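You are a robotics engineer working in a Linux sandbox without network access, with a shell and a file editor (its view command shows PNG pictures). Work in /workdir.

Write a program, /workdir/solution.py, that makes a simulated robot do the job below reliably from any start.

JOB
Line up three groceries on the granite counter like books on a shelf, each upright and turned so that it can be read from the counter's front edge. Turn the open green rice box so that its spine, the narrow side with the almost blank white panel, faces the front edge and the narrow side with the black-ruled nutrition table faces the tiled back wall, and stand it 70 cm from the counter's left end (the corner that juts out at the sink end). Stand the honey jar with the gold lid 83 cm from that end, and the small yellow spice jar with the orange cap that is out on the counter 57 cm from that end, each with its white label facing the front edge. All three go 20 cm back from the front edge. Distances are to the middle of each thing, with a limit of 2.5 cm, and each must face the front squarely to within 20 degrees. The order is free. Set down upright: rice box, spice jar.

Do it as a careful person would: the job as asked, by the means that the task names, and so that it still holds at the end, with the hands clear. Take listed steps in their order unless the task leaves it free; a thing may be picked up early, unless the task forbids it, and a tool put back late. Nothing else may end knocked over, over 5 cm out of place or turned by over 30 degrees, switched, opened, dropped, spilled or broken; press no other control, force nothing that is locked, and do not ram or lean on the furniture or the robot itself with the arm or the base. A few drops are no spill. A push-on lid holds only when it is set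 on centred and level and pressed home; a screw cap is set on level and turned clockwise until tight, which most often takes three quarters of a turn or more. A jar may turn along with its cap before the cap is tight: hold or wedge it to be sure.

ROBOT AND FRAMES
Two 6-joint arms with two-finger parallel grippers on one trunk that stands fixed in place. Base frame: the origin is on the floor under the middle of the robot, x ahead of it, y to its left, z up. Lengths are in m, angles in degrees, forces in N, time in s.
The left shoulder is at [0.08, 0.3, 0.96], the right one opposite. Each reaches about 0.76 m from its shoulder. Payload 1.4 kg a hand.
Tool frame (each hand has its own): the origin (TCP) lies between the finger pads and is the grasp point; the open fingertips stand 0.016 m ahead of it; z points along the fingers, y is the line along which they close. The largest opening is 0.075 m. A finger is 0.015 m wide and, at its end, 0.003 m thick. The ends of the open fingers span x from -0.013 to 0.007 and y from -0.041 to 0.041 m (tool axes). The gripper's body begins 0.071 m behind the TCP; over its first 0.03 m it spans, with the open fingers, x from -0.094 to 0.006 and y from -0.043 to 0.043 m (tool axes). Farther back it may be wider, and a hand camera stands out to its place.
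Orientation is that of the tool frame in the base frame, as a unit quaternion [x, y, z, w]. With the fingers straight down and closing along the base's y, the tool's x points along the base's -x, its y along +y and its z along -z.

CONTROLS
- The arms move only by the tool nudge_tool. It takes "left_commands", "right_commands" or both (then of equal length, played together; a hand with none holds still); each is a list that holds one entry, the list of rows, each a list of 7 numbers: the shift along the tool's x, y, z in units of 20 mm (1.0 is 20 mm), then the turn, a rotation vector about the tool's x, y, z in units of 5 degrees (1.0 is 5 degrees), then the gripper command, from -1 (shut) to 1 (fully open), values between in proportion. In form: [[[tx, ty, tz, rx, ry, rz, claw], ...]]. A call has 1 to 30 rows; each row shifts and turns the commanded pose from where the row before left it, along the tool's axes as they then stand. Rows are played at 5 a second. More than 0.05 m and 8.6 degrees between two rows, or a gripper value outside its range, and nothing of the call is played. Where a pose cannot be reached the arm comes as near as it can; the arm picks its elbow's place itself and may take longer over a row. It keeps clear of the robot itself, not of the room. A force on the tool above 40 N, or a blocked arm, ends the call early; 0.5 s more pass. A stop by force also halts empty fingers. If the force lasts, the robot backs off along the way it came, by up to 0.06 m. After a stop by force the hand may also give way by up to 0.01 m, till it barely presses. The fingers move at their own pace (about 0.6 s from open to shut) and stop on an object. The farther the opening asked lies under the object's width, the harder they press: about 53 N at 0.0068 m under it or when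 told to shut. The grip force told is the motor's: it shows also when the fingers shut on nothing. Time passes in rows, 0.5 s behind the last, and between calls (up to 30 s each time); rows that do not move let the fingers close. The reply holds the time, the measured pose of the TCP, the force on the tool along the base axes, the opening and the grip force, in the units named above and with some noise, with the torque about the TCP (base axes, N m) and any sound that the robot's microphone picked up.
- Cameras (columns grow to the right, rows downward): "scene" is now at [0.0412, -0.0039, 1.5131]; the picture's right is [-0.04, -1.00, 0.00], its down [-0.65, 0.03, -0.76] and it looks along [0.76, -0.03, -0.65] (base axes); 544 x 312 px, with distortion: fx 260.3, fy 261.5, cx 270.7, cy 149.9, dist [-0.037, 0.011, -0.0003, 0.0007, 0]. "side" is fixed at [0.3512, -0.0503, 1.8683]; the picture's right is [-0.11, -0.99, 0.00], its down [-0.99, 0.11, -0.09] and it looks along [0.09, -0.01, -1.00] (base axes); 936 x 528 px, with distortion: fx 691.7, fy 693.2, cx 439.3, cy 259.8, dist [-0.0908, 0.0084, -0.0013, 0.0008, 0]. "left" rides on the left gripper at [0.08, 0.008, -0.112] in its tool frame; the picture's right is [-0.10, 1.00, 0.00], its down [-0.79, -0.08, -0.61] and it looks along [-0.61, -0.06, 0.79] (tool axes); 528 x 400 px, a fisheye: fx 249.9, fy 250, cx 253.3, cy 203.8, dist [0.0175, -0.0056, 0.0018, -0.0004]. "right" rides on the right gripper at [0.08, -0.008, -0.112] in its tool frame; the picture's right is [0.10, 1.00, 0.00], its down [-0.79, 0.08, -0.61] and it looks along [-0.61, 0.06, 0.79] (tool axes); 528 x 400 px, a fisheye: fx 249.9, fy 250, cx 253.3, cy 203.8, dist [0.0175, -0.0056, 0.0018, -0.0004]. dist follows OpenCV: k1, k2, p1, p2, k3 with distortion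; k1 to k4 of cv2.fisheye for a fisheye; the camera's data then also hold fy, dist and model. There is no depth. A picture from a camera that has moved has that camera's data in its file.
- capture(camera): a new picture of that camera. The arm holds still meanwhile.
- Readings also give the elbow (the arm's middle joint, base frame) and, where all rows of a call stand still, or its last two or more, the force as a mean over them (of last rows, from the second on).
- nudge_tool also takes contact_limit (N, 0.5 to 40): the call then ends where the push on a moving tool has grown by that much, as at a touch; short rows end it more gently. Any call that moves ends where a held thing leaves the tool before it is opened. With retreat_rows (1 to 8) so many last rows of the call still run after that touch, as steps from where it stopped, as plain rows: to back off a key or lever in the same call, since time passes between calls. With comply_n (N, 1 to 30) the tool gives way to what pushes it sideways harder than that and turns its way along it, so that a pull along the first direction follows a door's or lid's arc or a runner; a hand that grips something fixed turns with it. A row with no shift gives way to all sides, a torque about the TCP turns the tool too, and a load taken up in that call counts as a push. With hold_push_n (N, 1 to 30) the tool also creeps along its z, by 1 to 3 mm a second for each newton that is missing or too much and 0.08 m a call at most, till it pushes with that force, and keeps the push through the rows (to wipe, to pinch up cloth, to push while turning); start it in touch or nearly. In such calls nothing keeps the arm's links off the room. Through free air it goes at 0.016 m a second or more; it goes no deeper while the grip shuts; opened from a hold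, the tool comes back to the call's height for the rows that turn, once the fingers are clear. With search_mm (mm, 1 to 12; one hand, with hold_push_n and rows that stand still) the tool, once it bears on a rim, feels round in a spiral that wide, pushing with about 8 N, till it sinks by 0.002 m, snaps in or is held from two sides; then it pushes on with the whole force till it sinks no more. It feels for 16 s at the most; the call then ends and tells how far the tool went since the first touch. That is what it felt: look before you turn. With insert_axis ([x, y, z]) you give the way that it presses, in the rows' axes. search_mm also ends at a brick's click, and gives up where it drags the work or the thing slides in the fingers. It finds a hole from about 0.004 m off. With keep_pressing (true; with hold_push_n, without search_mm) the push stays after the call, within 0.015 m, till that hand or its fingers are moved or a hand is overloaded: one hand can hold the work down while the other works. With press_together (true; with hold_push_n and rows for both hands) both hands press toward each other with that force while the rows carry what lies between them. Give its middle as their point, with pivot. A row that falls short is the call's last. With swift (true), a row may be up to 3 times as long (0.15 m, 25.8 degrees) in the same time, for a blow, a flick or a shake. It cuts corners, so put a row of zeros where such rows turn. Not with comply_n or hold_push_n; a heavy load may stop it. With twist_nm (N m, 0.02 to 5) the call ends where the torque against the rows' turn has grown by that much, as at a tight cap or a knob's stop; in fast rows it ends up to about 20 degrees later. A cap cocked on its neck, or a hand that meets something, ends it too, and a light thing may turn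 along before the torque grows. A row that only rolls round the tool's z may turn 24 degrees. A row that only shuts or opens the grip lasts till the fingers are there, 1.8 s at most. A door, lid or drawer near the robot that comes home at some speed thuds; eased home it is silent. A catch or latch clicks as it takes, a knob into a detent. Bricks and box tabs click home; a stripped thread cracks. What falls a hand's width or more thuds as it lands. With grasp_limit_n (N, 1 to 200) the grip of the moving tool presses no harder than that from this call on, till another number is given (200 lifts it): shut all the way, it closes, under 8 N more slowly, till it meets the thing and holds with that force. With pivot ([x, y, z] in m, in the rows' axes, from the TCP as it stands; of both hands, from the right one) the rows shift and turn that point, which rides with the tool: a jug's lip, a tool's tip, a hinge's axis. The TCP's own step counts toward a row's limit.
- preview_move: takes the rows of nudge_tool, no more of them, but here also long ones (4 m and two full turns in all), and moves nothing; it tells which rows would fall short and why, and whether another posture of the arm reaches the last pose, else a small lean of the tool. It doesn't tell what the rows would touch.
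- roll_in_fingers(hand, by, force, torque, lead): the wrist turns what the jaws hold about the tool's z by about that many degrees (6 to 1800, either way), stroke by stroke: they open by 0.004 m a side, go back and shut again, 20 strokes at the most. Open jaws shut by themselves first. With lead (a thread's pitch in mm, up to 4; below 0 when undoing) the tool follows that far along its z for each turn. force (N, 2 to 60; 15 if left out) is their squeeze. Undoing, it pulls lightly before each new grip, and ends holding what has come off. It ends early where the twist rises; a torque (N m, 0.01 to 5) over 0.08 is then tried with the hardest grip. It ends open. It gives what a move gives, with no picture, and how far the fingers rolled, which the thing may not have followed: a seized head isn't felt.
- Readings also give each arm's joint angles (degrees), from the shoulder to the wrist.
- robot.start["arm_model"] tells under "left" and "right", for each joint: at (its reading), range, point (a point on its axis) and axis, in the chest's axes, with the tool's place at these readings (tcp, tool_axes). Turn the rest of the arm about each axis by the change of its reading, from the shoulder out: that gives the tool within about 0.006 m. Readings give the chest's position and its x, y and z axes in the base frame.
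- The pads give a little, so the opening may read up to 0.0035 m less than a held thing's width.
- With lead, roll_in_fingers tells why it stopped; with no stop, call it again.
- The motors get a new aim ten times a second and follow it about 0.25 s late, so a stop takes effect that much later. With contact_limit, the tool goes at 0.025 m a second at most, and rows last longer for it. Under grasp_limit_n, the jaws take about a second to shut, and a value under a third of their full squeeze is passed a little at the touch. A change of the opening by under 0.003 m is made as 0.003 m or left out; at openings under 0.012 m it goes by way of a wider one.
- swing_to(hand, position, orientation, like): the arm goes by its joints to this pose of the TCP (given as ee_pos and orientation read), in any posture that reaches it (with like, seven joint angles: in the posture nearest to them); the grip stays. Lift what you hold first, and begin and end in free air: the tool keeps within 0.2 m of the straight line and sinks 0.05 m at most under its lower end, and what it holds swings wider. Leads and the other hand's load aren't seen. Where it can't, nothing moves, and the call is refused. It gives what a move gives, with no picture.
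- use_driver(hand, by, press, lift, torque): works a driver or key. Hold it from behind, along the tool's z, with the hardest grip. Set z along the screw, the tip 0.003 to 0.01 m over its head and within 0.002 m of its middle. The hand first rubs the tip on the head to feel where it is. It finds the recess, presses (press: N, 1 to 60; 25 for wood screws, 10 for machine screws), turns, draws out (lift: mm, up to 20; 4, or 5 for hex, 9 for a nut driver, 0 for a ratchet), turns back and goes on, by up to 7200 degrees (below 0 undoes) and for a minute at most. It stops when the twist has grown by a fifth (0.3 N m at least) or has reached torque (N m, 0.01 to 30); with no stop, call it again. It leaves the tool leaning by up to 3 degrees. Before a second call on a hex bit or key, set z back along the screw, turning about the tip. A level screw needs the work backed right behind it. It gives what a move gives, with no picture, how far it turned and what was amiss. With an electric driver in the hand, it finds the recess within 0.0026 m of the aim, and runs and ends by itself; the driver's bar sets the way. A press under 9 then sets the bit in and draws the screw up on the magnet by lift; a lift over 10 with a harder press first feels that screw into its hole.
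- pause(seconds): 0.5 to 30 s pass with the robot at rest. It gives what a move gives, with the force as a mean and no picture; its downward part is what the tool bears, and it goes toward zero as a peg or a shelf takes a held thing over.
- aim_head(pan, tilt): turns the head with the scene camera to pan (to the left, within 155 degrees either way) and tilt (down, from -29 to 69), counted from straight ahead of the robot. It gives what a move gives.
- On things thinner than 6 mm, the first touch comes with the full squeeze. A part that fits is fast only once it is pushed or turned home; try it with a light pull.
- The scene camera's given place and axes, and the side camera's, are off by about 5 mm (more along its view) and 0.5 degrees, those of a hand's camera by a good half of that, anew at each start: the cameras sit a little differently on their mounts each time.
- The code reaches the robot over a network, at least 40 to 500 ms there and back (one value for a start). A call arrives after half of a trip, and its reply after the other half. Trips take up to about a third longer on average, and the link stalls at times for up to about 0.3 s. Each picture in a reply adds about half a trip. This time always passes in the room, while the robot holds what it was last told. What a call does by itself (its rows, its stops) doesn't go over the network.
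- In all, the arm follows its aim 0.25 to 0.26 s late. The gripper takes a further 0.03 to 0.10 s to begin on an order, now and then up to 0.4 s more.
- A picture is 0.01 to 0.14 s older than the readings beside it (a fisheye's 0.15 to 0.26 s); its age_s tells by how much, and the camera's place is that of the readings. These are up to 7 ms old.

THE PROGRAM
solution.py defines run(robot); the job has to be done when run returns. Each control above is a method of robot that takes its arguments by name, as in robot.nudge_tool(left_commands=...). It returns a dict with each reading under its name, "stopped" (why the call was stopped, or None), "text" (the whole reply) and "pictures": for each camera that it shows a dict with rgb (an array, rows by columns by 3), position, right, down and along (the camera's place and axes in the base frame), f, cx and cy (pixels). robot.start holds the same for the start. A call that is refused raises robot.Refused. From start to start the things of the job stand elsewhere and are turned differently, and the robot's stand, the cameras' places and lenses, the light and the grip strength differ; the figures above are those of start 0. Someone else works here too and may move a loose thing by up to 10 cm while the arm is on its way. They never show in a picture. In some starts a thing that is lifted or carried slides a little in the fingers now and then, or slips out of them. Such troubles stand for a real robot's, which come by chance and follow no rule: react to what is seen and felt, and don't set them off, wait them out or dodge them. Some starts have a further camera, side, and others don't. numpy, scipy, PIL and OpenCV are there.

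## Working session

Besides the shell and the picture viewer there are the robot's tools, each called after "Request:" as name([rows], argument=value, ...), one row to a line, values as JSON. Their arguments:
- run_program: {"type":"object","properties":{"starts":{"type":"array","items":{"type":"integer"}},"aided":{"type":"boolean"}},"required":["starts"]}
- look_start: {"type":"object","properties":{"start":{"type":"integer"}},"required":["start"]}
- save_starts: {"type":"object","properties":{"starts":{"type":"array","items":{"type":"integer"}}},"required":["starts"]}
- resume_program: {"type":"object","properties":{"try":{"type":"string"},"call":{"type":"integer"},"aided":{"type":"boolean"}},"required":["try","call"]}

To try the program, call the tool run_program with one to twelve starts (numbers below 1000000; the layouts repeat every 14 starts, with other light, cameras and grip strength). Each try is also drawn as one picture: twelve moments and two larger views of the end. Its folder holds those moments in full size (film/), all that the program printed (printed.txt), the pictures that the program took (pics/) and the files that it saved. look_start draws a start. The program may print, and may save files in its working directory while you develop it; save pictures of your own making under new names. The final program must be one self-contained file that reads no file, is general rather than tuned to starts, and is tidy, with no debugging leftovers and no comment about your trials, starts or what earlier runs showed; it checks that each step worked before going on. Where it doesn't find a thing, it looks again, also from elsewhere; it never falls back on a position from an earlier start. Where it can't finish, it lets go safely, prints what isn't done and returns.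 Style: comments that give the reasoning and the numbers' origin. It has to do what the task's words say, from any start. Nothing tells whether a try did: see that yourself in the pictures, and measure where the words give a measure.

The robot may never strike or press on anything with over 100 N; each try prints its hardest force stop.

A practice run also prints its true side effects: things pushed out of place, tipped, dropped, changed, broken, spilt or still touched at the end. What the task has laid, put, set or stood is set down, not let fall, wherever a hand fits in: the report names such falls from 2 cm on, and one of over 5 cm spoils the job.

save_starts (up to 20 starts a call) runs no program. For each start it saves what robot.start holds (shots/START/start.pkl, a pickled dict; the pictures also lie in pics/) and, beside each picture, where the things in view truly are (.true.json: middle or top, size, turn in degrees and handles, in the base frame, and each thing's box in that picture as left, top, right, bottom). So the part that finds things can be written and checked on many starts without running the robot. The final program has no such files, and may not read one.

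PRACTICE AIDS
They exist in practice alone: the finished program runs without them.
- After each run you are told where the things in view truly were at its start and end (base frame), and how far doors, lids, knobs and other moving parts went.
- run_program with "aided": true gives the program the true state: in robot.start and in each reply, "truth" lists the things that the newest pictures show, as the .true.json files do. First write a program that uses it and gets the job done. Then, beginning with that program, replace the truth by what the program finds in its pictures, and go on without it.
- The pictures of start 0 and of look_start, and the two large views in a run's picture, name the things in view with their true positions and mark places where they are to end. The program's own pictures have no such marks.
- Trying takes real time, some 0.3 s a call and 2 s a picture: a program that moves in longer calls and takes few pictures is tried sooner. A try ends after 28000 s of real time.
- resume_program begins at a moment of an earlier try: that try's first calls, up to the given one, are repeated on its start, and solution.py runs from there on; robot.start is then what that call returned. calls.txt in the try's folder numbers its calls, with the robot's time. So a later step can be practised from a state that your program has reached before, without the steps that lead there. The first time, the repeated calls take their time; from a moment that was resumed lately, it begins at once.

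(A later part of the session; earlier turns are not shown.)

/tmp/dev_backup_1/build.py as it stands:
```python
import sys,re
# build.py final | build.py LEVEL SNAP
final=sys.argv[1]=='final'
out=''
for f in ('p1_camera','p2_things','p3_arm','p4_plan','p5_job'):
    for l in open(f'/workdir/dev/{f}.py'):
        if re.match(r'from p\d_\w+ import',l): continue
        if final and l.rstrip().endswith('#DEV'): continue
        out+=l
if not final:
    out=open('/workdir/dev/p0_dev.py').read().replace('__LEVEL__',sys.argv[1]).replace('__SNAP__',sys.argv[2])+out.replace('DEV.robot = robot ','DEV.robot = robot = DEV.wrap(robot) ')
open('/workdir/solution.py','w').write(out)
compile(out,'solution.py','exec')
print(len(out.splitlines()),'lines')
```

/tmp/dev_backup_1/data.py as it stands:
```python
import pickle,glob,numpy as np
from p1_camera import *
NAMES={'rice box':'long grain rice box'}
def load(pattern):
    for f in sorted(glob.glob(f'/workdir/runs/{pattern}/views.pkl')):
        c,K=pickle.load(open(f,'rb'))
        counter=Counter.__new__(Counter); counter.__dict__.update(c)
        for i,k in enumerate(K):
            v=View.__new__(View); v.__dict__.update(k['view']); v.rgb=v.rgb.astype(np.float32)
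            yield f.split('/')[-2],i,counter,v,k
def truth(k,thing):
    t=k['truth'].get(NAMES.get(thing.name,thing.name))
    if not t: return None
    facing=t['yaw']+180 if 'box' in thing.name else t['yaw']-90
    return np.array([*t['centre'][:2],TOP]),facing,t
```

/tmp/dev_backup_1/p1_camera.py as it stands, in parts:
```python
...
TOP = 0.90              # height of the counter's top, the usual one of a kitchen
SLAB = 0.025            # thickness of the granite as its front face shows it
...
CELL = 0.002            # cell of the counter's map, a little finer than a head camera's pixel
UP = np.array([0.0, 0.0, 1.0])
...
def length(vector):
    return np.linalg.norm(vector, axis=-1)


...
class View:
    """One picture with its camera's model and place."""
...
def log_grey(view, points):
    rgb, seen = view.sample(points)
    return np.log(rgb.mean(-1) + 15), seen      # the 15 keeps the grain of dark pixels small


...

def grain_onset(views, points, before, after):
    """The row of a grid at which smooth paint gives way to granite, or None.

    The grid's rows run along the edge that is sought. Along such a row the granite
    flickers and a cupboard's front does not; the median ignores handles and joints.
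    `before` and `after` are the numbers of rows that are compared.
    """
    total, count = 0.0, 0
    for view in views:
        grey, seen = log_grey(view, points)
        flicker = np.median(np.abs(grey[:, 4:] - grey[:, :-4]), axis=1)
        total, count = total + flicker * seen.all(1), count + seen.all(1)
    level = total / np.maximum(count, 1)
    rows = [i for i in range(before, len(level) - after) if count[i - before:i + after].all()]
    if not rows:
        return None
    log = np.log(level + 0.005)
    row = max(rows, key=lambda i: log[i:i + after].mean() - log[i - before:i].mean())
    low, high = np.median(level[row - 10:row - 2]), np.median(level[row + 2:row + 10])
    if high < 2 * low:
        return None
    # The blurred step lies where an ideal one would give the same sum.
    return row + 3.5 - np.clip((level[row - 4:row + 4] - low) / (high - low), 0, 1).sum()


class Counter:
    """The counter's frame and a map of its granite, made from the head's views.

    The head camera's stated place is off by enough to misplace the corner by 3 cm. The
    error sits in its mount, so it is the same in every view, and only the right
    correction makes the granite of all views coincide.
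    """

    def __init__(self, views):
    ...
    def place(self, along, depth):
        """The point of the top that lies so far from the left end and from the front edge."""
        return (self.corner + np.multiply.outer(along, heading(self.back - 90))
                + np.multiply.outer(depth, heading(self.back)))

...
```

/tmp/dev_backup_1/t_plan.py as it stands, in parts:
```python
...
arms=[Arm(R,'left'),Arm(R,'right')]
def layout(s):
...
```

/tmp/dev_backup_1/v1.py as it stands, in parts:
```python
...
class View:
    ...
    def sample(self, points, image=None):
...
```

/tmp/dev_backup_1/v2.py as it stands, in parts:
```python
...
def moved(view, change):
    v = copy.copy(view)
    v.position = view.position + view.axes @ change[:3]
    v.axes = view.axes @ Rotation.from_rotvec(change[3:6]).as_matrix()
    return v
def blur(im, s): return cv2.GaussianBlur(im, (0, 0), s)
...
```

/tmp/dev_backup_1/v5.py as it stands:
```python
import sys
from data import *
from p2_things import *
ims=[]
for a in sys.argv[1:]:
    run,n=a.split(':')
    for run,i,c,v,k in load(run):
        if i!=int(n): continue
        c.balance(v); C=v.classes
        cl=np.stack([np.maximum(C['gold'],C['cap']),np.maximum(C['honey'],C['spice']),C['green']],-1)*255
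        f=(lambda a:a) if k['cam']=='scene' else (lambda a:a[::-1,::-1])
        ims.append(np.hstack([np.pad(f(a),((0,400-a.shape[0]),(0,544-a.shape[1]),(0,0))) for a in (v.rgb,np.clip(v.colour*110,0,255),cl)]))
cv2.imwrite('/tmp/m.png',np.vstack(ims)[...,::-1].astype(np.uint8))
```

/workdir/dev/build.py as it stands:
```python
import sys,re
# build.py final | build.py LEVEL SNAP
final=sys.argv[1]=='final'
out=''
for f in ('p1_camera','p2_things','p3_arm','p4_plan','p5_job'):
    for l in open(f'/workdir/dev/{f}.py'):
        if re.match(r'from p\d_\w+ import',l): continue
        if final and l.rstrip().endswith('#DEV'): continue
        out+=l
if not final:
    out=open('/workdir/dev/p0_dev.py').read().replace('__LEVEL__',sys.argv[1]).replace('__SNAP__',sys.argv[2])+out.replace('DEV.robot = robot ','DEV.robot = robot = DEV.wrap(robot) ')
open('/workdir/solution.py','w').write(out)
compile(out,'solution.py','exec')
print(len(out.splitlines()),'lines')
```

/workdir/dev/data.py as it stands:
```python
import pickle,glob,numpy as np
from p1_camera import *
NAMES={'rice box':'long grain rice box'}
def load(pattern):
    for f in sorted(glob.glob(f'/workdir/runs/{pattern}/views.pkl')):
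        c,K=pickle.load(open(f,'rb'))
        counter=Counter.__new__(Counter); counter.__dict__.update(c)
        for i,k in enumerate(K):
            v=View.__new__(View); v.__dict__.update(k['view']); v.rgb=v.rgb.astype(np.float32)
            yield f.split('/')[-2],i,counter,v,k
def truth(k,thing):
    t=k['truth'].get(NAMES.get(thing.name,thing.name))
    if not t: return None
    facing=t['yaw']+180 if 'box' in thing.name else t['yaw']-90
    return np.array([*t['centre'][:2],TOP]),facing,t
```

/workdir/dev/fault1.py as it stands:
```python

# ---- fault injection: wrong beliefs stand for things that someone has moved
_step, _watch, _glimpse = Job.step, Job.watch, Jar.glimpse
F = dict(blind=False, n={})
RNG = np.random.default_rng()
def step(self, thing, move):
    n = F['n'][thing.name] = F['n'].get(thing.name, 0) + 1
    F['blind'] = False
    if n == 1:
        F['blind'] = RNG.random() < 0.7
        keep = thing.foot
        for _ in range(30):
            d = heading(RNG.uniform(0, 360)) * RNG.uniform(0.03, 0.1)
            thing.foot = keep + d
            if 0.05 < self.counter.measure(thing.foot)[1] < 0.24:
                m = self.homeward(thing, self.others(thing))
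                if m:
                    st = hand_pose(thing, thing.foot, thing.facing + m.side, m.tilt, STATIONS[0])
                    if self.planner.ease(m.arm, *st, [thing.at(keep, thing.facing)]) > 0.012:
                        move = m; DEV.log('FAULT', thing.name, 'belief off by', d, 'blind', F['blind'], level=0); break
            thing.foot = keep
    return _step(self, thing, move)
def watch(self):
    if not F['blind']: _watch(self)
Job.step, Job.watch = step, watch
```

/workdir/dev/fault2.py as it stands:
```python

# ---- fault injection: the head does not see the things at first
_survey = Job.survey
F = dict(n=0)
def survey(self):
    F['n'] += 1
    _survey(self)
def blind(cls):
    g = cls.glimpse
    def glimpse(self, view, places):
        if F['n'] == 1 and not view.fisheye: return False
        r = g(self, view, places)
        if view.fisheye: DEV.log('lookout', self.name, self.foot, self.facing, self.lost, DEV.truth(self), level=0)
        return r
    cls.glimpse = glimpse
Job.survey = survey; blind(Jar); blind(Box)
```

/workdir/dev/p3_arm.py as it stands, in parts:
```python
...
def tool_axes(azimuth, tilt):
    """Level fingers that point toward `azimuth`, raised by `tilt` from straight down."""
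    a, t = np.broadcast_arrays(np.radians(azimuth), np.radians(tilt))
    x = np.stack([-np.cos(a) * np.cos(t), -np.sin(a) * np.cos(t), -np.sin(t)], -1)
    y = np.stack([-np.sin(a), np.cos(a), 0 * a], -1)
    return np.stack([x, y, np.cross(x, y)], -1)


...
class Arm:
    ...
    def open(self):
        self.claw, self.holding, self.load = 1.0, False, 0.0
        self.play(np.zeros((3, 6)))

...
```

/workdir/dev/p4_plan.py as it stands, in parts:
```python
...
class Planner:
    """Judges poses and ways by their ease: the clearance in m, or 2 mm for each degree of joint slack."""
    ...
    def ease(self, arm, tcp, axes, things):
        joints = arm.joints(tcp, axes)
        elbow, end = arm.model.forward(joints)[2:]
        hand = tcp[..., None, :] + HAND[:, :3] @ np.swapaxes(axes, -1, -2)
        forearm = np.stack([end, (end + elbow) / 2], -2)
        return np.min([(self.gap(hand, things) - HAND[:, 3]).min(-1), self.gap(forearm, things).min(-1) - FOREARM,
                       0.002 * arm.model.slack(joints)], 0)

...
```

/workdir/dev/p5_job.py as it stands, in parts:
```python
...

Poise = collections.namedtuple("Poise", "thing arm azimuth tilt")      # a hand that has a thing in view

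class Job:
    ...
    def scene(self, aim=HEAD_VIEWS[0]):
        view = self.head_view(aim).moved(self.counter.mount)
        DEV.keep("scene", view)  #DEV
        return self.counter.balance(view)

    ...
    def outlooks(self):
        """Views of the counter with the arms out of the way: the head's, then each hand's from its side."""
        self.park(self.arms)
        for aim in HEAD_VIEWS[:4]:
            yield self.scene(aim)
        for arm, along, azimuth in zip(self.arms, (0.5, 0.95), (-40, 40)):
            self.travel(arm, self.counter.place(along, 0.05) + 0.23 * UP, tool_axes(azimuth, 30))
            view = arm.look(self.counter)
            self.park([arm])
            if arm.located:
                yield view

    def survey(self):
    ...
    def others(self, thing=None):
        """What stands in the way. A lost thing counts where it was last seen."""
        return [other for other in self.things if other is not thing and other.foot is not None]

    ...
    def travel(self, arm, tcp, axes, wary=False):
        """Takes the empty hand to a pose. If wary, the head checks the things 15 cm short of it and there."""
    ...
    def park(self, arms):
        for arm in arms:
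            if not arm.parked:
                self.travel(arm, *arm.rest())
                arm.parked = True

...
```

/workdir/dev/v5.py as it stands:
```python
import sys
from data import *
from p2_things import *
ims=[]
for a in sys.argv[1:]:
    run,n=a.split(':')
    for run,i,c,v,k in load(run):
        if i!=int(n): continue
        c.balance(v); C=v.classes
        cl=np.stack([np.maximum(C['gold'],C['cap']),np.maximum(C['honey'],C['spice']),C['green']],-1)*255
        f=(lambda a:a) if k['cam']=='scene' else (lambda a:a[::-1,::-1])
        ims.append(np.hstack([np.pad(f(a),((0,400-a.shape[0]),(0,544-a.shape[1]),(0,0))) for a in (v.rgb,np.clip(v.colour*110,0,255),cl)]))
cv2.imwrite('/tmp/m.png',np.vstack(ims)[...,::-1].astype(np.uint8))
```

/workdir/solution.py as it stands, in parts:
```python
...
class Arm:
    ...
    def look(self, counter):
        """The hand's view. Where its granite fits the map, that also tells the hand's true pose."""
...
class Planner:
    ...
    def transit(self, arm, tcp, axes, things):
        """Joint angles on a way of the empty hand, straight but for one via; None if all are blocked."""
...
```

View /tmp/m.png

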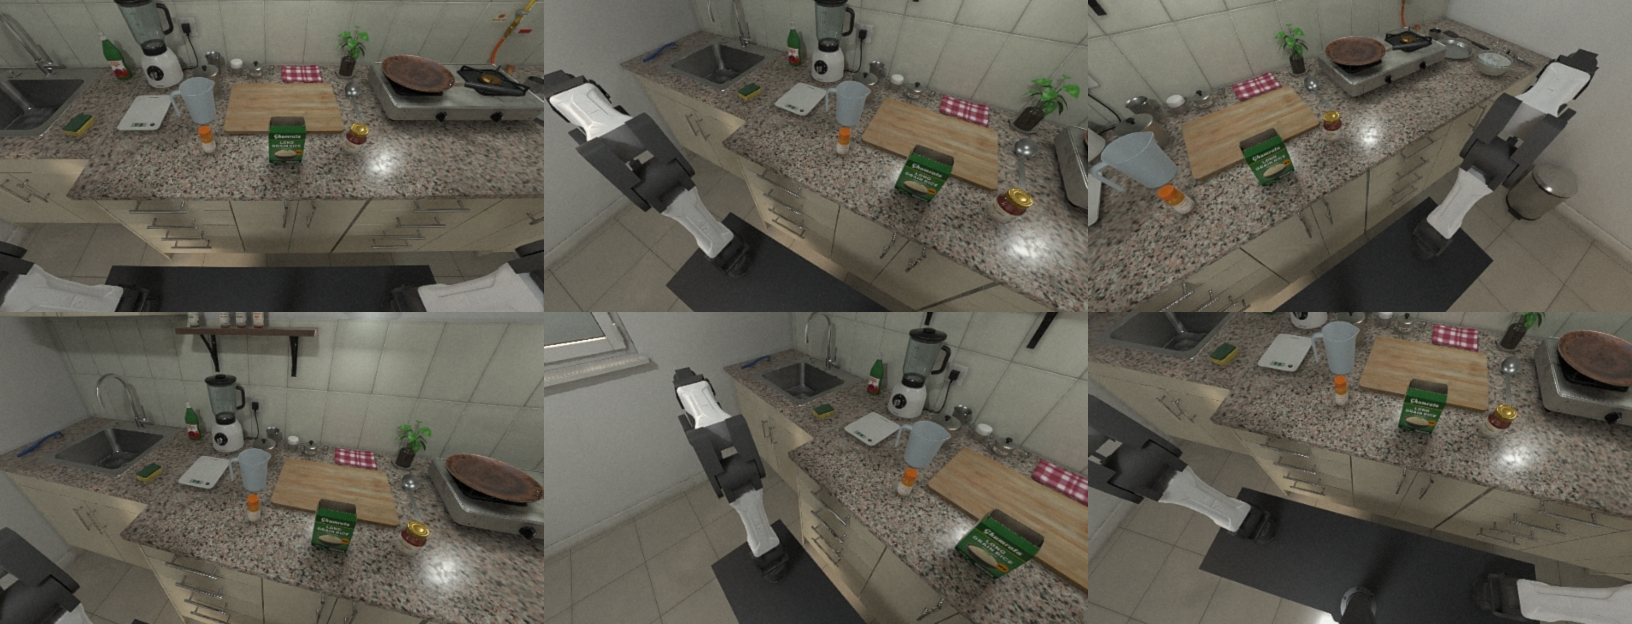

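```bash
cd /workdir/dev; cat > t_corner.py <<'E'
import sys,glob,json,cv2,re
import p1_camera
from p1_camera import *
np.set_printoptions(precision=3,suppress=True,linewidth=200)
def views(run,k=0):
    fs=[f for f in sorted(glob.glob(f'{run}/pics/*scene.png')) if '000_' not in f][6*k:6*k+6]
    out=[]
    for f in fs:
        d=json.load(open(f[:-3]+'json')); d['rgb']=cv2.imread(f)[...,::-1]; out.append(View(d))
    return out
CORNER={0:(.35,.645),1:(.35,.645),2:(.30,.695),3:(.35,.745),4:(.35,.645),5:(.35,.745),6:(.35,.645),7:(.35,.645),8:(.35,.645),9:(.35,.695),10:(.35,.595),11:(.35,.645),12:(.35,.645),13:(.35,.695)}
def profile(vs,points):
    total,count=0.,0
    for view in vs:
        grey,seen=log_grey(view,points)
        fl=np.median(np.abs(grey[:,4:]-grey[:,:-4]),axis=1); total,count=total+fl*seen.all(1),count+seen.all(1)
    return total/np.maximum(count,1)
if __name__=='__main__':
  for run in sorted(glob.glob('/workdir/runs/'+sys.argv[1])):
    s=int(run.split('start')[1]); vs=views(run); cx,cy=CORNER[s%14]
    C=Counter.__new__(Counter); C.corner=np.array([cx,cy,TOP]); C.back=0.
    along,depth=np.meshgrid(np.arange(-.1,.1,CELL),np.arange(.01,.125,CELL),indexing='ij')
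    p=profile(vs,C.place(along,depth))
    print(run.split('/')[-1],p.reshape(-1,5).mean(1))
E
python3 t_corner.py '01[23]_*'
```

```text
012_start42 [0.022 0.02  0.02  0.02  0.02  0.019 0.016 0.016 0.015 0.02  0.053 0.069 0.078 0.115 0.147 0.127 0.099 0.079 0.09  0.12 ]
012_start43 [0.015 0.016 0.015 0.014 0.013 0.013 0.013 0.014 0.015 0.014 0.039 0.081 0.099 0.115 0.173 0.12  0.111 0.103 0.081 0.129]
012_start44 [0.019 0.019 0.017 0.018 0.019 0.018 0.016 0.015 0.014 0.019 0.047 0.049 0.058 0.076 0.076 0.074 0.076 0.056 0.063 0.075]
012_start45 [0.018 0.017 0.016 0.017 0.018 0.017 0.017 0.018 0.027 0.05  0.065 0.073 0.095 0.099 0.085 0.075 0.062 0.072 0.088 0.085]
012_start46 [0.012 0.011 0.01  0.01  0.01  0.008 0.009 0.01  0.011 0.012 0.037 0.056 0.058 0.076 0.103 0.075 0.078 0.061 0.056 0.07 ]
012_start47 [0.014 0.015 0.015 0.016 0.013 0.014 0.014 0.013 0.014 0.031 0.069 0.09  0.096 0.137 0.119 0.107 0.106 0.083 0.119 0.115]
012_start48 [0.015 0.015 0.015 0.016 0.015 0.017 0.017 0.017 0.019 0.047 0.065 0.067 0.084 0.125 0.087 0.091 0.075 0.068 0.09  0.097]
012_start6 [0.017 0.016 0.014 0.014 0.014 0.015 0.015 0.015 0.043 0.064 0.071 0.094 0.139 0.089 0.097 0.08  0.059 0.099 0.1   0.088]
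013_start49 [0.019 0.017 0.02  0.019 0.02  0.022 0.024 0.025 0.029 0.03  0.045 0.056 0.067 0.081 0.094 0.081 0.079 0.068 0.072 0.09 ]
013_start52 [0.02  0.023 0.025 0.022 0.023 0.021 0.025 0.021 0.024 0.046 0.063 0.076 0.099 0.124 0.094 0.092 0.077 0.07  0.099 0.091]
013_start53 [0.014 0.014 0.012 0.013 0.012 0.011 0.011 0.011 0.011 0.017 0.047 0.056 0.069 0.096 0.106 0.088 0.082 0.067 0.067 0.09 ]
```

```bash
cd /workdir/dev; cat > t_corner2.py <<'E'
from t_corner import *
import pickle,os
# cache mounts
runs=[r for r in sorted(glob.glob('/workdir/runs/0*')) if os.path.exists(r+'/views.pkl')]
def onset(views,points,before,after,sig,lag,ret):
    total,count=0.,0
    for view in views:
        grey,seen=log_grey(view,points)
        if sig: grey=cv2.GaussianBlur(grey,(0,0),sigmaX=sig[0],sigmaY=sig[1])
        fl=np.median(np.abs(grey[:,lag:]-grey[:,:-lag]),axis=1) if not ret.get('mean') else np.minimum(np.abs(grey[:,lag:]-grey[:,:-lag]),.15).mean(1)
        total,count=total+fl*seen.all(1),count+seen.all(1)
    level=total/np.maximum(count,1)
    rows=[i for i in range(before,len(level)-after) if count[i-before:i+after].all()]
    log=np.log(level+.005)
    row=max(rows,key=lambda i:log[i:i+after].mean()-log[i-before:i].mean())
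    low,high=np.median(level[row-10:row-2]),np.median(level[row+2:row+10])
    ret['near']=high/low; ret['far']=np.median(level[row:row+after])/np.median(level[row-before:row])
    return row+3.5-np.clip((level[row-4:row+4]-low)/(high-low),0,1).sum()
D=[]
for run in runs:
    s=int(run.split('start')[1]); c,_=pickle.load(open(run+'/views.pkl','rb')); vs=views(run)
    D.append((run,s,c,vs))
print(len(D))
for sig,lag,mean in ((0,4,0),((1.2,.3),5,0),((1.5,.7),6,0),((2,1),8,0),((1.5,.7),6,1),((1,.7),4,1)):
    E=[]
    for run,s,c,vs in D:
        cx,cy=CORNER[s%14]
        for raw in (0,1):
            C=Counter.__new__(Counter); C.corner=np.array([c['corner'][0]+.005*raw,0,TOP]); C.back=c['back']
            alongs=np.arange(-1.2,0,CELL); along,depth=np.meshgrid(alongs,np.arange(.01,.125,CELL),indexing='ij'); r=dict(mean=mean)
            row=onset([v if raw else v.moved(c['mount']) for v in vs],C.place(along,depth),30,100,sig,lag,r)
            E.append((raw,(-(alongs[0]+row*CELL)-cy)*1000,r['near'],r['far']))
    E=np.array(E); A=E[E[:,0]==0]
    print(sig,lag,mean,'err mean/std/min/max',A[:,1].mean().round(1),A[:,1].std().round(1),A[:,1].min().round(1),A[:,1].max().round(1),'raw max',np.abs(E[:,1]).max().round(),'near',np.sort(E[:,2])[:4],'far',np.sort(E[:,3])[:4])
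E
OMP_NUM_THREADS=1 python3 t_corner2.py
```

```text
28
0 4 0 err mean/std/min/max 2.6 6.1 -1.4 33.6 raw max 36.0 near [1.2   1.304 2.375 2.707] far [3.085 3.463 3.606 3.656]
(1.2, 0.3) 5 0 err mean/std/min/max 1.9 7.7 -2.0 41.3 raw max 41.0 near [1.286 1.295 1.76  2.007] far [2.63  2.802 3.214 3.295]
(1.5, 0.7) 6 0 err mean/std/min/max 11.1 50.1 -2.7 267.7 raw max 268.0 near [1.294 1.358 1.467 1.479] far [2.398 2.411 2.894 2.94 ]
(2, 1) 8 0 err mean/std/min/max 43.9 98.1 -4.8 294.0 raw max 294.0 near [1.003 1.03  1.076 1.118] far [2.375 2.56  2.586 2.644]
(1.5, 0.7) 6 1 err mean/std/min/max 10.3 52.3 -2.0 282.0 raw max 282.0 near [1.113 1.658 1.884 2.001] far [2.061 2.143 2.159 2.188]
(1, 0.7) 4 1 err mean/std/min/max 0.8 1.4 -2.1 3.1 raw max 17.0 near [1.924 2.028 2.111 2.312] far [2.512 2.605 2.671 2.686]
```

```bash
cd /workdir/dev; cat > v11.py <<'E'
from t_corner import *
import pickle,os
runs=[r for r in sorted(glob.glob('/workdir/runs/0*')) if os.path.exists(r+'/views.pkl')]
ims=[]
for run in runs[-24:]:
    s=int(run.split('start')[1]); c,_=pickle.load(open(run+'/views.pkl','rb')); vs=[v.moved(c['mount']) for v in views(run)]
    C=Counter.__new__(Counter); C.corner=np.array([*CORNER[s%14],TOP]); C.back=0.
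    along,depth=np.meshgrid(np.arange(-.13,.13,.001),np.arange(.18,-.04,-.001))
    S=[v.sample(C.place(along,depth)) for v in vs]
    im=sum(a for a,_ in S)/np.maximum(sum(b*1. for _,b in S),1)[...,None]
    im=np.clip(im*110/im.mean(),0,255).astype(np.uint8).copy(); im[:8,130]=255; im[-8:,130]=255
    cv2.putText(im,str(s),(2,14),0,.5,(255,0,0),1); ims.append(im)
cv2.imwrite('/tmp/m.png',np.vstack([np.hstack(ims[i:i+6]) for i in range(0,24,6)])[...,::-1])
E
python3 v11.py
```

```text
(no output)
```

View /tmp/m.png

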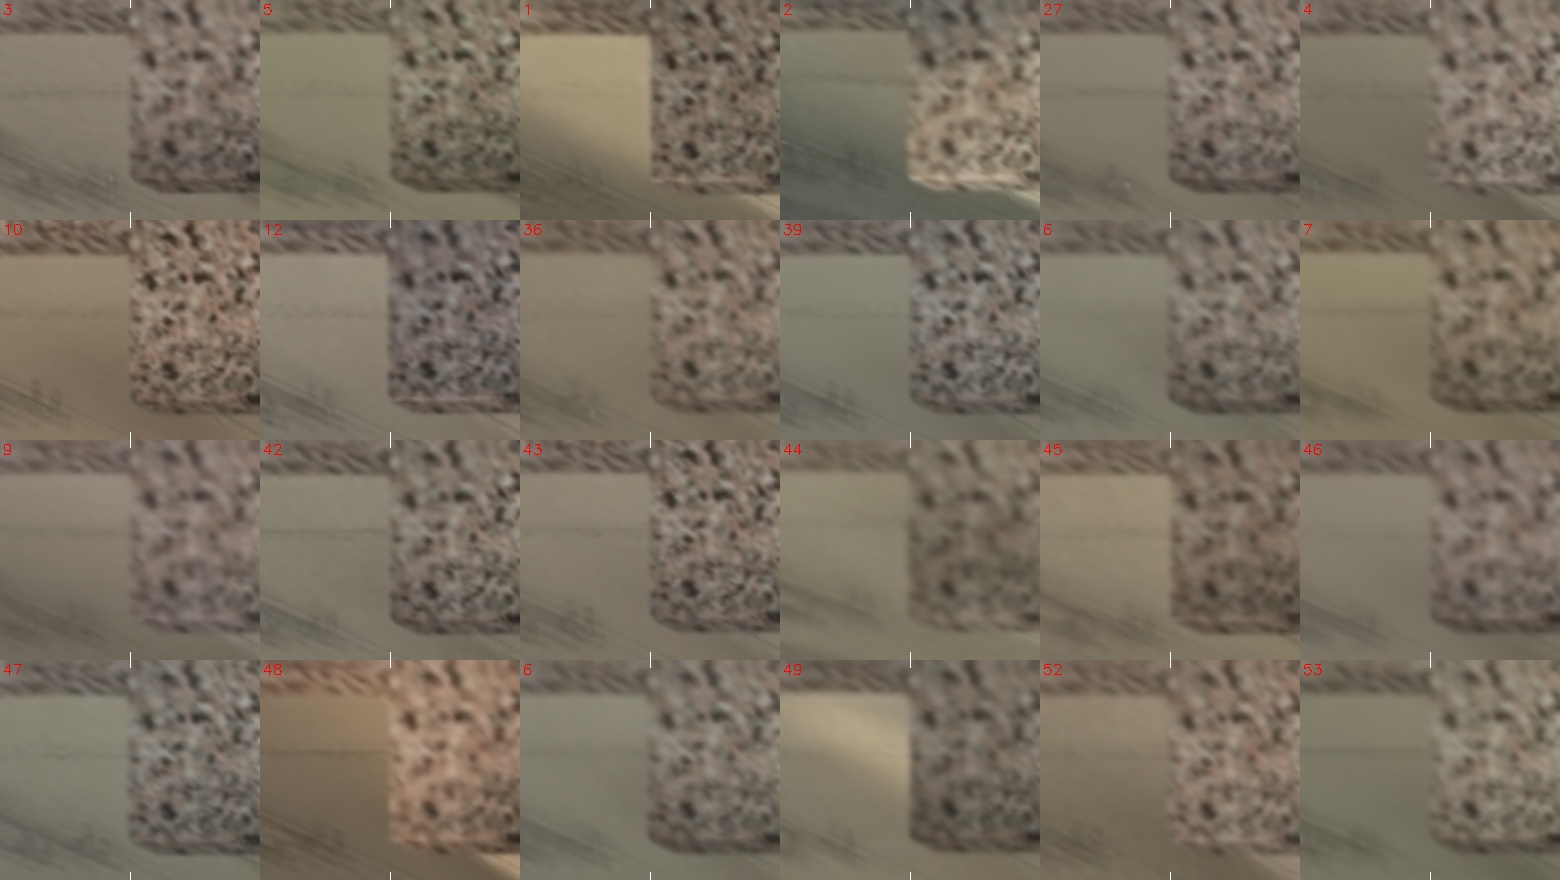

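```bash
cd /workdir/dev; cat > t_corner2.py <<'E'
from t_corner import *
import pickle,os
runs=[r for r in sorted(glob.glob('/workdir/runs/0*')) if os.path.exists(r+'/views.pkl')]
def onset(views,points,before,after,o,ret):
    lag,q=o
    S=[log_grey(v,points) for v in views]; W=[s.all(1)[:,None]*1. for _,s in S]; count=sum(W)
    grey=sum(g*w for (g,_),w in zip(S,W))/np.maximum(count,1); count=count[:,0]
    grey=cv2.blur(grey,(2,1))
    d=np.abs(grey[:,2*lag:]-2*grey[:,lag:-lag]+grey[:,:-2*lag])
    level=np.percentile(d,q,axis=1)
    rows=[i for i in range(before,len(level)-after) if count[i-before:i+after].all()]
    if not rows: return None
    log=np.log(level+.003)
    row=max(rows,key=lambda i:log[i:i+after].mean()-log[i-before:i].mean())
    low,high=np.median(level[row-10:row-2]),np.median(level[row+2:row+10])
    ret['near']=high/low; ret['far']=np.median(level[row:row+after])/np.median(level[row-before:row])
    return row+5.5-np.clip((level[row-4:row+6]-low)/(high-low),0,1).sum()
D=[]
for run in runs:
    s=int(run.split('start')[1]); c,_=pickle.load(open(run+'/views.pkl','rb')); vs=views(run)
    D.append((run,s,c,vs))
for o in ((2,50),(3,50),(4,50),(5,50),(3,65),(4,65)):
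    E=[];F=[]
    for run,s,c,vs in D:
        cx,cy=CORNER[s%14]
        for raw in (0,1):
            V=[v if raw else v.moved(c['mount']) for v in vs]
            C=Counter.__new__(Counter); C.corner=np.array([c['corner'][0]+.005*raw,0,TOP]); C.back=c['back']
            alongs=np.arange(-1.2,0,CELL); along,depth=np.meshgrid(alongs,np.arange(.01,.125,CELL),indexing='ij'); r={}
            row=onset(V,C.place(along,depth),30,100,o,r)
            E.append((raw,(-(alongs[0]+row*CELL)-cy)*1000,r['near'],r['far']))
            xs=np.arange(.08,.85,CELL); m=[]
            for y in np.arange(-.55,.56,.05):
                x,ac=np.meshgrid(xs,y+np.arange(-.06,.06,CELL),indexing='ij')
                row=onset(V,np.stack([x,ac,0*x+TOP-SLAB],-1),25,40,o,r)
                if row is not None and r['near']>2: m.append((y,xs[0]+row*CELL-cx))
            m=np.array(m); ok=np.abs(m[:,1]-np.median(m[:,1]))<.01; l=np.polyfit(*m[ok].T,1); ok=np.abs(np.polyval(l,m[:,0])-m[:,1])<.004; l=np.polyfit(*m[ok].T,1)
            F.append((raw,ok.sum(),l[1]*1000,np.degrees(l[0])))
    E=np.array(E); A=E[E[:,0]==0]; B=E[E[:,0]==1]; F=np.array(F); G=F[F[:,0]==0]
    print(o,'err',A[:,1].mean().round(1),A[:,1].std().round(1),A[:,1].min().round(1),A[:,1].max().round(1),'raw max',np.abs(E[:,1]).max().round(),'near',np.sort(A[:,2])[:3],np.sort(B[:,2])[:2],'far',np.sort(E[:,3])[:2])
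    print('     front n',G[:,1].min(),F[:,1].min(),'x',G[:,2].mean().round(1),G[:,2].std().round(1),'ang',G[:,3].mean().round(2),G[:,3].std().round(2))
E
OMP_NUM_THREADS=1 python3 t_corner2.py
```

```text
(2, 50) err 1.1 1.5 -2.7 3.6 raw max 19.0 near [4.837 6.19  6.742] [1.926 3.049] far [3.502 3.856]
     front n 21.0 12.0 x 0.3 1.0 ang -0.05 0.04
(3, 50) err 1.8 1.4 -0.9 4.0 raw max 19.0 near [6.009 8.019 8.159] [2.403 3.652] far [4.164 4.75 ]
     front n 21.0 14.0 x 0.5 1.0 ang -0.06 0.05
(4, 50) err 2.1 1.3 -0.4 4.1 raw max 18.0 near [6.998 7.059 7.159] [3.1   3.307] far [4.683 5.449]
     front n 21.0 13.0 x 0.7 1.1 ang -0.05 0.04
(5, 50) err 2.0 1.3 -0.6 4.1 raw max 18.0 near [5.349 5.832 6.631] [3.344 3.712] far [5.038 5.524]
     front n 20.0 14.0 x 0.8 1.1 ang -0.05 0.05
(3, 65) err 1.6 1.2 -0.8 4.1 raw max 18.0 near [6.396 6.944 7.288] [2.224 3.572] far [4.03  4.253]
     front n 20.0 11.0 x 0.6 1.0 ang -0.06 0.03
(4, 65) err 1.9 1.3 -0.6 4.3 raw max 19.0 near [6.515 6.569 7.045] [2.964 3.016] far [4.76  5.176]
     front n 19.0 8.0 x 0.8 1.0 ang -0.05 0.04
```

```bash
cd /workdir/dev; python3 - <<'E'
s=open('p1_camera.py').read()
a=s.index('def grain_onset'); b=s.index('class Counter')
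s=s[:a]+'''def grain_onset(views, points, before, after):
    """The row of a grid at which smooth paint gives way to granite, or None.

    The grid's rows run along the edge that is sought. Along such a row the granite
    flickers and a cupboard's front does not. Averaging the views quietens the cameras'
    grain, a second difference ignores soft shadows, and the median ignores handles.
    `before` and `after` are the numbers of rows that are compared.
    """
    samples = [log_grey(view, points) for view in views]
    count = sum(seen.all(1) for _, seen in samples)
    grey = sum(grey * seen.all(1)[:, None] for grey, seen in samples) / np.maximum(count, 1)[:, None]
    grey = cv2.blur(grey, (2, 1))
    level = np.median(np.abs(grey[:, 8:] - 2 * grey[:, 4:-4] + grey[:, :-8]), axis=1)   # grains are some 4 cells wide
    rows = [i for i in range(before, len(level) - after) if count[i - before:i + after].all()]
    if not rows:
        return None
    log = np.log(level + 0.003)
    row = max(rows, key=lambda i: log[i:i + after].mean() - log[i - before:i].mean())
    low, high = np.median(level[row - 10:row - 2]), np.median(level[row + 2:row + 10])
    if high < 2 * low:                          # granite flickers some seven times as much as paint
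        return None
    # The blurred step lies where an ideal one would give the same sum.
    return row + 5.5 - np.clip((level[row - 4:row + 6] - low) / (high - low), 0, 1).sum()


'''+s[b:]
open('p1_camera.py','w').write(s)
E
cat > t_corner3.py <<'E'
from t_corner import *
import pickle,os
runs=[r for r in sorted(glob.glob('/workdir/runs/0*')) if os.path.exists(r+'/views.pkl')][int(sys.argv[1])::2]
rng=np.random.default_rng(int(sys.argv[1]))
for run in runs:
    s=int(run.split('start')[1]); c,_=pickle.load(open(run+'/views.pkl','rb')); vs=views(run); out=[]
    for k in (0,2,3):
        e=rng.normal(size=6); e=np.r_[e[:3]*.005*[.6,.6,1],e[3:]*np.radians(.5)/1.7]*k
        try:
            C=Counter([v.moved(e) for v in vs]); out.append(((C.corner[:2]-CORNER[s%14])*1000).round(1))
        except Trouble as t: out.append(str(t))
        if k==3: out.append((np.degrees(length(C.mount[3:])).round(1),(length(C.mount[:3])*1000).round()))
    print(s,np.degrees(length(c['mount'][3:])).round(1),(length(c['mount'][:3])*1000).round(),*out,flush=True)
E
(OMP_NUM_THREADS=1 python3 t_corner3.py 0 > /tmp/a.txt 2>&1 & OMP_NUM_THREADS=1 python3 t_corner3.py 1 > /tmp/b.txt 2>&1; wait); cat /tmp/a.txt /tmp/b.txt | sed 's/np.float64//g'
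```

```text
0 0.4 5.0 [-0.8  3.2] [-0.8  3.2] [-0.8  3.1] ((0.9), (33.0))
25 0.7 8.0 [-2.2  3.3] [-2.2  3.4] [-2.2  3.3] ((1.1), (10.0))
3 0.3 5.0 [0.7 1.1] [0.9 1.2] [0.7 1.2] ((1.4), (18.0))
1 0.7 11.0 [-1.3 -0.9] [-1.3 -0.9] [-1.3 -0.9] ((1.9), (17.0))
27 0.4 11.0 [0.5 3. ] [0.5 3.2] [0.5 3.3] ((1.7), (24.0))
10 0.8 8.0 [-1.7  0.7] [-1.7  0.7] [-1.7  0.6] ((1.1), (10.0))
36 0.6 6.0 [1.5 0.9] [1.5 0.9] [1.6 1.1] ((1.9), (13.0))
6 0.3 10.0 [0.5 4. ] [0.5 4. ] [0.5 4.1] ((0.9), (32.0))
9 0.4 7.0 [0.9 1.6] [0.9 1.8] [1.  2.1] ((2.5), (12.0))
43 0.2 9.0 [1.4 0.6] [1.2 0.6] [1.2 0.6] ((2.1), (28.0))
45 1.1 11.0 [-1.3  1.1] [-1.3  1.3] [-1.3  1.2] ((2.8), (10.0))
47 0.9 8.0 [-0.6  3.2] [-0.7  3.2] [-0.7  3.2] ((0.9), (22.0))
6 0.3 10.0 [0.8 4.3] [0.8 4.3] [0.8 4.3] ((2.2), (23.0))
52 0.3 13.0 [-1.7  3.8] [-1.5  3.5] the counter's left end was not found ((1.3), (8.0))
22 0.7 8.0 [-0.3  3.1] [-0.4  3.2] [-0.4  3.1] ((1.3), (16.0))
27 0.4 11.0 [0.4 2.8] [0.3 2.8] [0.3 2.9] ((1.6), (22.0))
5 0.4 4.0 [1.1 0.6] [1.1 0.6] [1.1 0.6] ((1.2), (13.0))
2 0.9 5.0 [1.1 4.1] [1.  4.1] the counter's left end was not found ((1.3), (5.0))
4 0.4 5.0 [-0.9  2. ] [-0.9  2. ] [-0.9  2. ] ((0.7), (14.0))
12 0.2 5.0 [0.2 3.3] [0.2 3.2] [0.3 3.3] ((1.7), (24.0))
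39 0.3 5.0 [-0.3  0.7] [-0.3  0.7] [-0.2  0.9] ((2.2), (37.0))
7 0.5 7.0 [1.1 1.5] [1.2 1.5] [1.1 1.5] ((1.3), (19.0))
42 0.5 7.0 [0.2 0.8] [0.2 0.9] [0.4 0.5] ((1.3), (29.0))
44 0.5 16.0 [-0.2  3.1] [-0.2  3.1] [0.6 3.9] ((1.7), (21.0))
46 0.3 3.0 [0.5 1.2] [0.5 1.4] [0.4 1.3] ((1.9), (29.0))
48 0.4 12.0 [-0.6  1.3] [-0.5  1.4] [-0.6  1.3] ((1.4), (17.0))
49 0.2 10.0 [1.9 1.6] [1.9 1.7] [1.9 1.6] ((2.0), (22.0))
53 0.7 1.0 [0.4 1.4] [0.4 1.3] [0.3 1.4] ((0.8), (15.0))
```

```bash
cd /workdir/dev; cat > t_look.py <<'E'
from t_plan import *
L=[layout(s) for s in (0,2,3,10)]
for arm,alongs,azs in ((arms[0],(.4,.5,.6),(-60,-45,-30,-15,0)),(arms[1],(.8,.9,1.0),(60,45,30,15,0))):
  for along in alongs:
    for depth in (0.0,.06):
      row=[]
      for az in azs:
        r=[]
        for tilt in (25,30,35,40,45):
            e=min(Planner(C,arms).ease(arm,C.place(along,depth)+.21*UP,tool_axes(az,tilt),[]) for C,_ in L)
            if e>.02: r.append(tilt)
        row.append(f'{az}:{min(r) if r else "--"}')
      print(arm.side,along,depth,row)
E
python3 t_look.py; python3 v5.py 013_start53:4 013_start49:4
```

```text
left 0.4 0.0 ['-60:--', '-45:--', '-30:40', '-15:30', '0:30']
left 0.4 0.06 ['-60:--', '-45:45', '-30:35', '-15:30', '0:30']
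left 0.5 0.0 ['-60:45', '-45:35', '-30:30', '-15:30', '0:35']
left 0.5 0.06 ['-60:45', '-45:35', '-30:30', '-15:35', '0:35']
left 0.6 0.0 ['-60:35', '-45:35', '-30:35', '-15:40', '0:45']
left 0.6 0.06 ['-60:40', '-45:40', '-30:40', '-15:40', '0:45']
right 0.8 0.0 ['60:40', '45:30', '30:30', '15:35', '0:40']
right 0.8 0.06 ['60:40', '45:35', '30:35', '15:35', '0:40']
right 0.9 0.0 ['60:--', '45:45', '30:35', '15:30', '0:35']
right 0.9 0.06 ['60:--', '45:40', '30:35', '15:30', '0:35']
right 1.0 0.0 ['60:--', '45:--', '30:45', '15:35', '0:30']
right 1.0 0.06 ['60:--', '45:--', '30:40', '15:35', '0:30']
```

View /tmp/m.png

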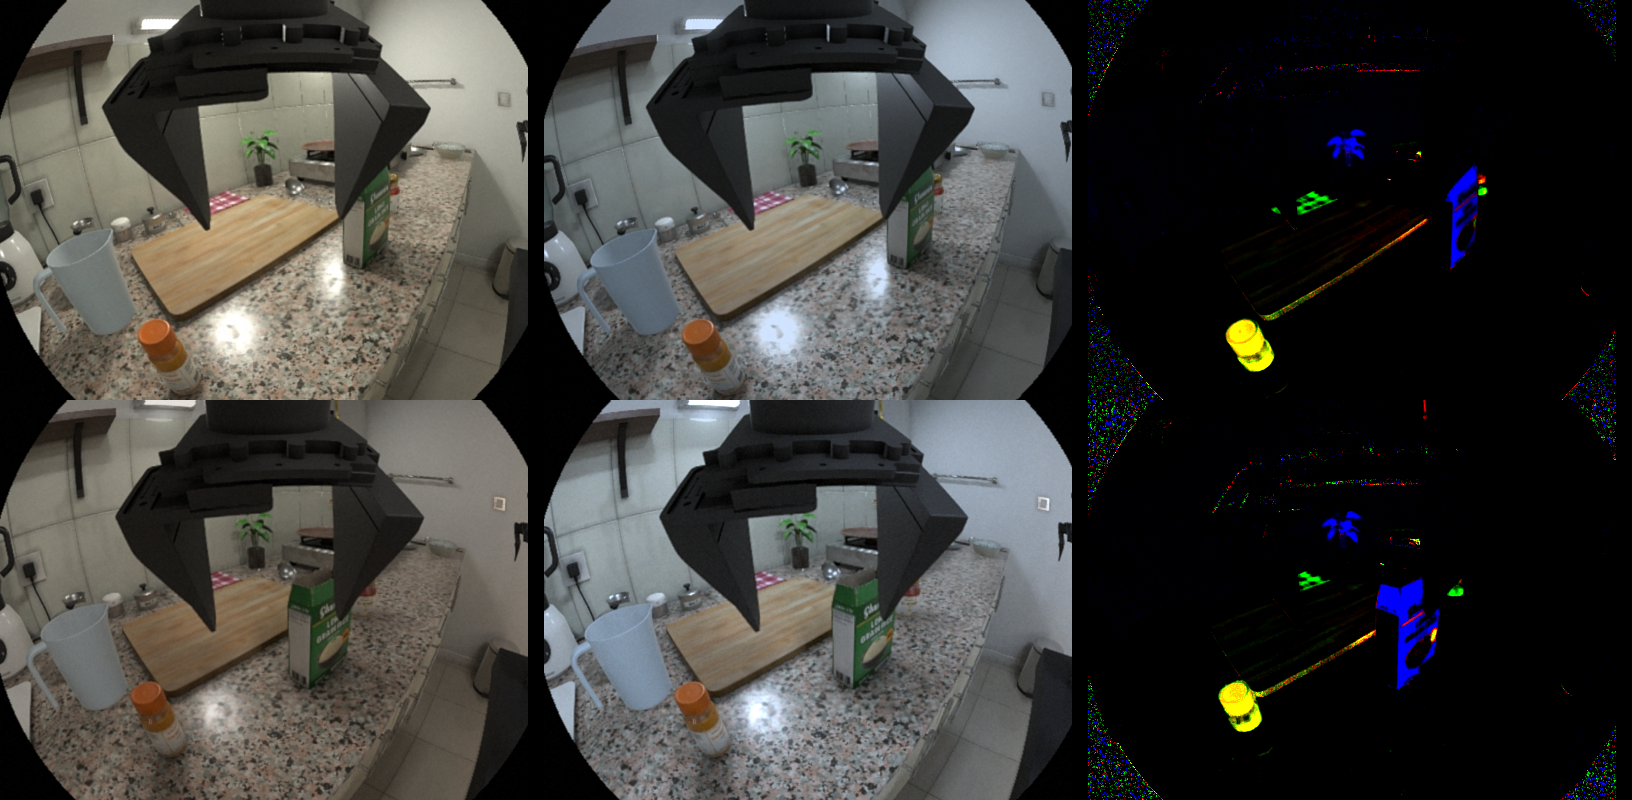

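```bash
cd /workdir/dev; python3 - <<'E'
def sub(f,a,b):
    s=open(f).read(); assert s.count(a)==1,(f,a,s.count(a)); open(f,'w').write(s.replace(a,b))
sub('p5_job.py','''        """Views of the counter with the arms out of the way: the head's, then each hand's from its side."""
''','''        """Views of the counter: the head's with the arms out of the way, then the hands' from its front edge."""
''')
sub('p5_job.py','''        for arm, along, azimuth in zip(self.arms, (0.5, 0.95), (-40, 40)):
            self.travel(arm, self.counter.place(along, 0.05) + 0.23 * UP, tool_axes(azimuth, 30))
            view = arm.look(self.counter)
            self.park([arm])
            if arm.located:
                yield view
''','''        for arm, (along, azimuth) in zip(2 * self.arms, LOOKOUTS):
            self.planner.free = 0.03            # what is lost may stand anywhere
            tcp, axes = self.counter.place(along, 0.0) + 0.21 * UP, tool_axes(azimuth, 37)
            if self.planner.transit(arm, tcp, axes, self.others()) is not None:
                self.travel(arm, tcp, axes)
                view = arm.look(self.counter)
                self.park([arm])
                if arm.located:
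                    yield view
''')
sub('p5_job.py','''Poise = collections''','''# Distance from the left end and azimuth of the hands' lookouts, left and right by turns: the
# places within reach from which their cameras see the most granite.
LOOKOUTS = ((0.48, -25), (0.85, 30), (0.6, -25), (1.0, 10))

Poise = collections''')
E
python3 build.py 0 0; cat fault2.py fault1.py | sed 's/^F = dict(n=0)/G = dict(n=0)/' | python3 -c "
import sys
s=sys.stdin.read(); a,b=s.split('# ---- fault injection: wrong'); a=a.replace(\"F['n']\",\"G['n']\"); print(a+'# wrong'+b)" >> ../solution.py; python3 -m py_compile ../solution.py
```

```text
1404 lines
```

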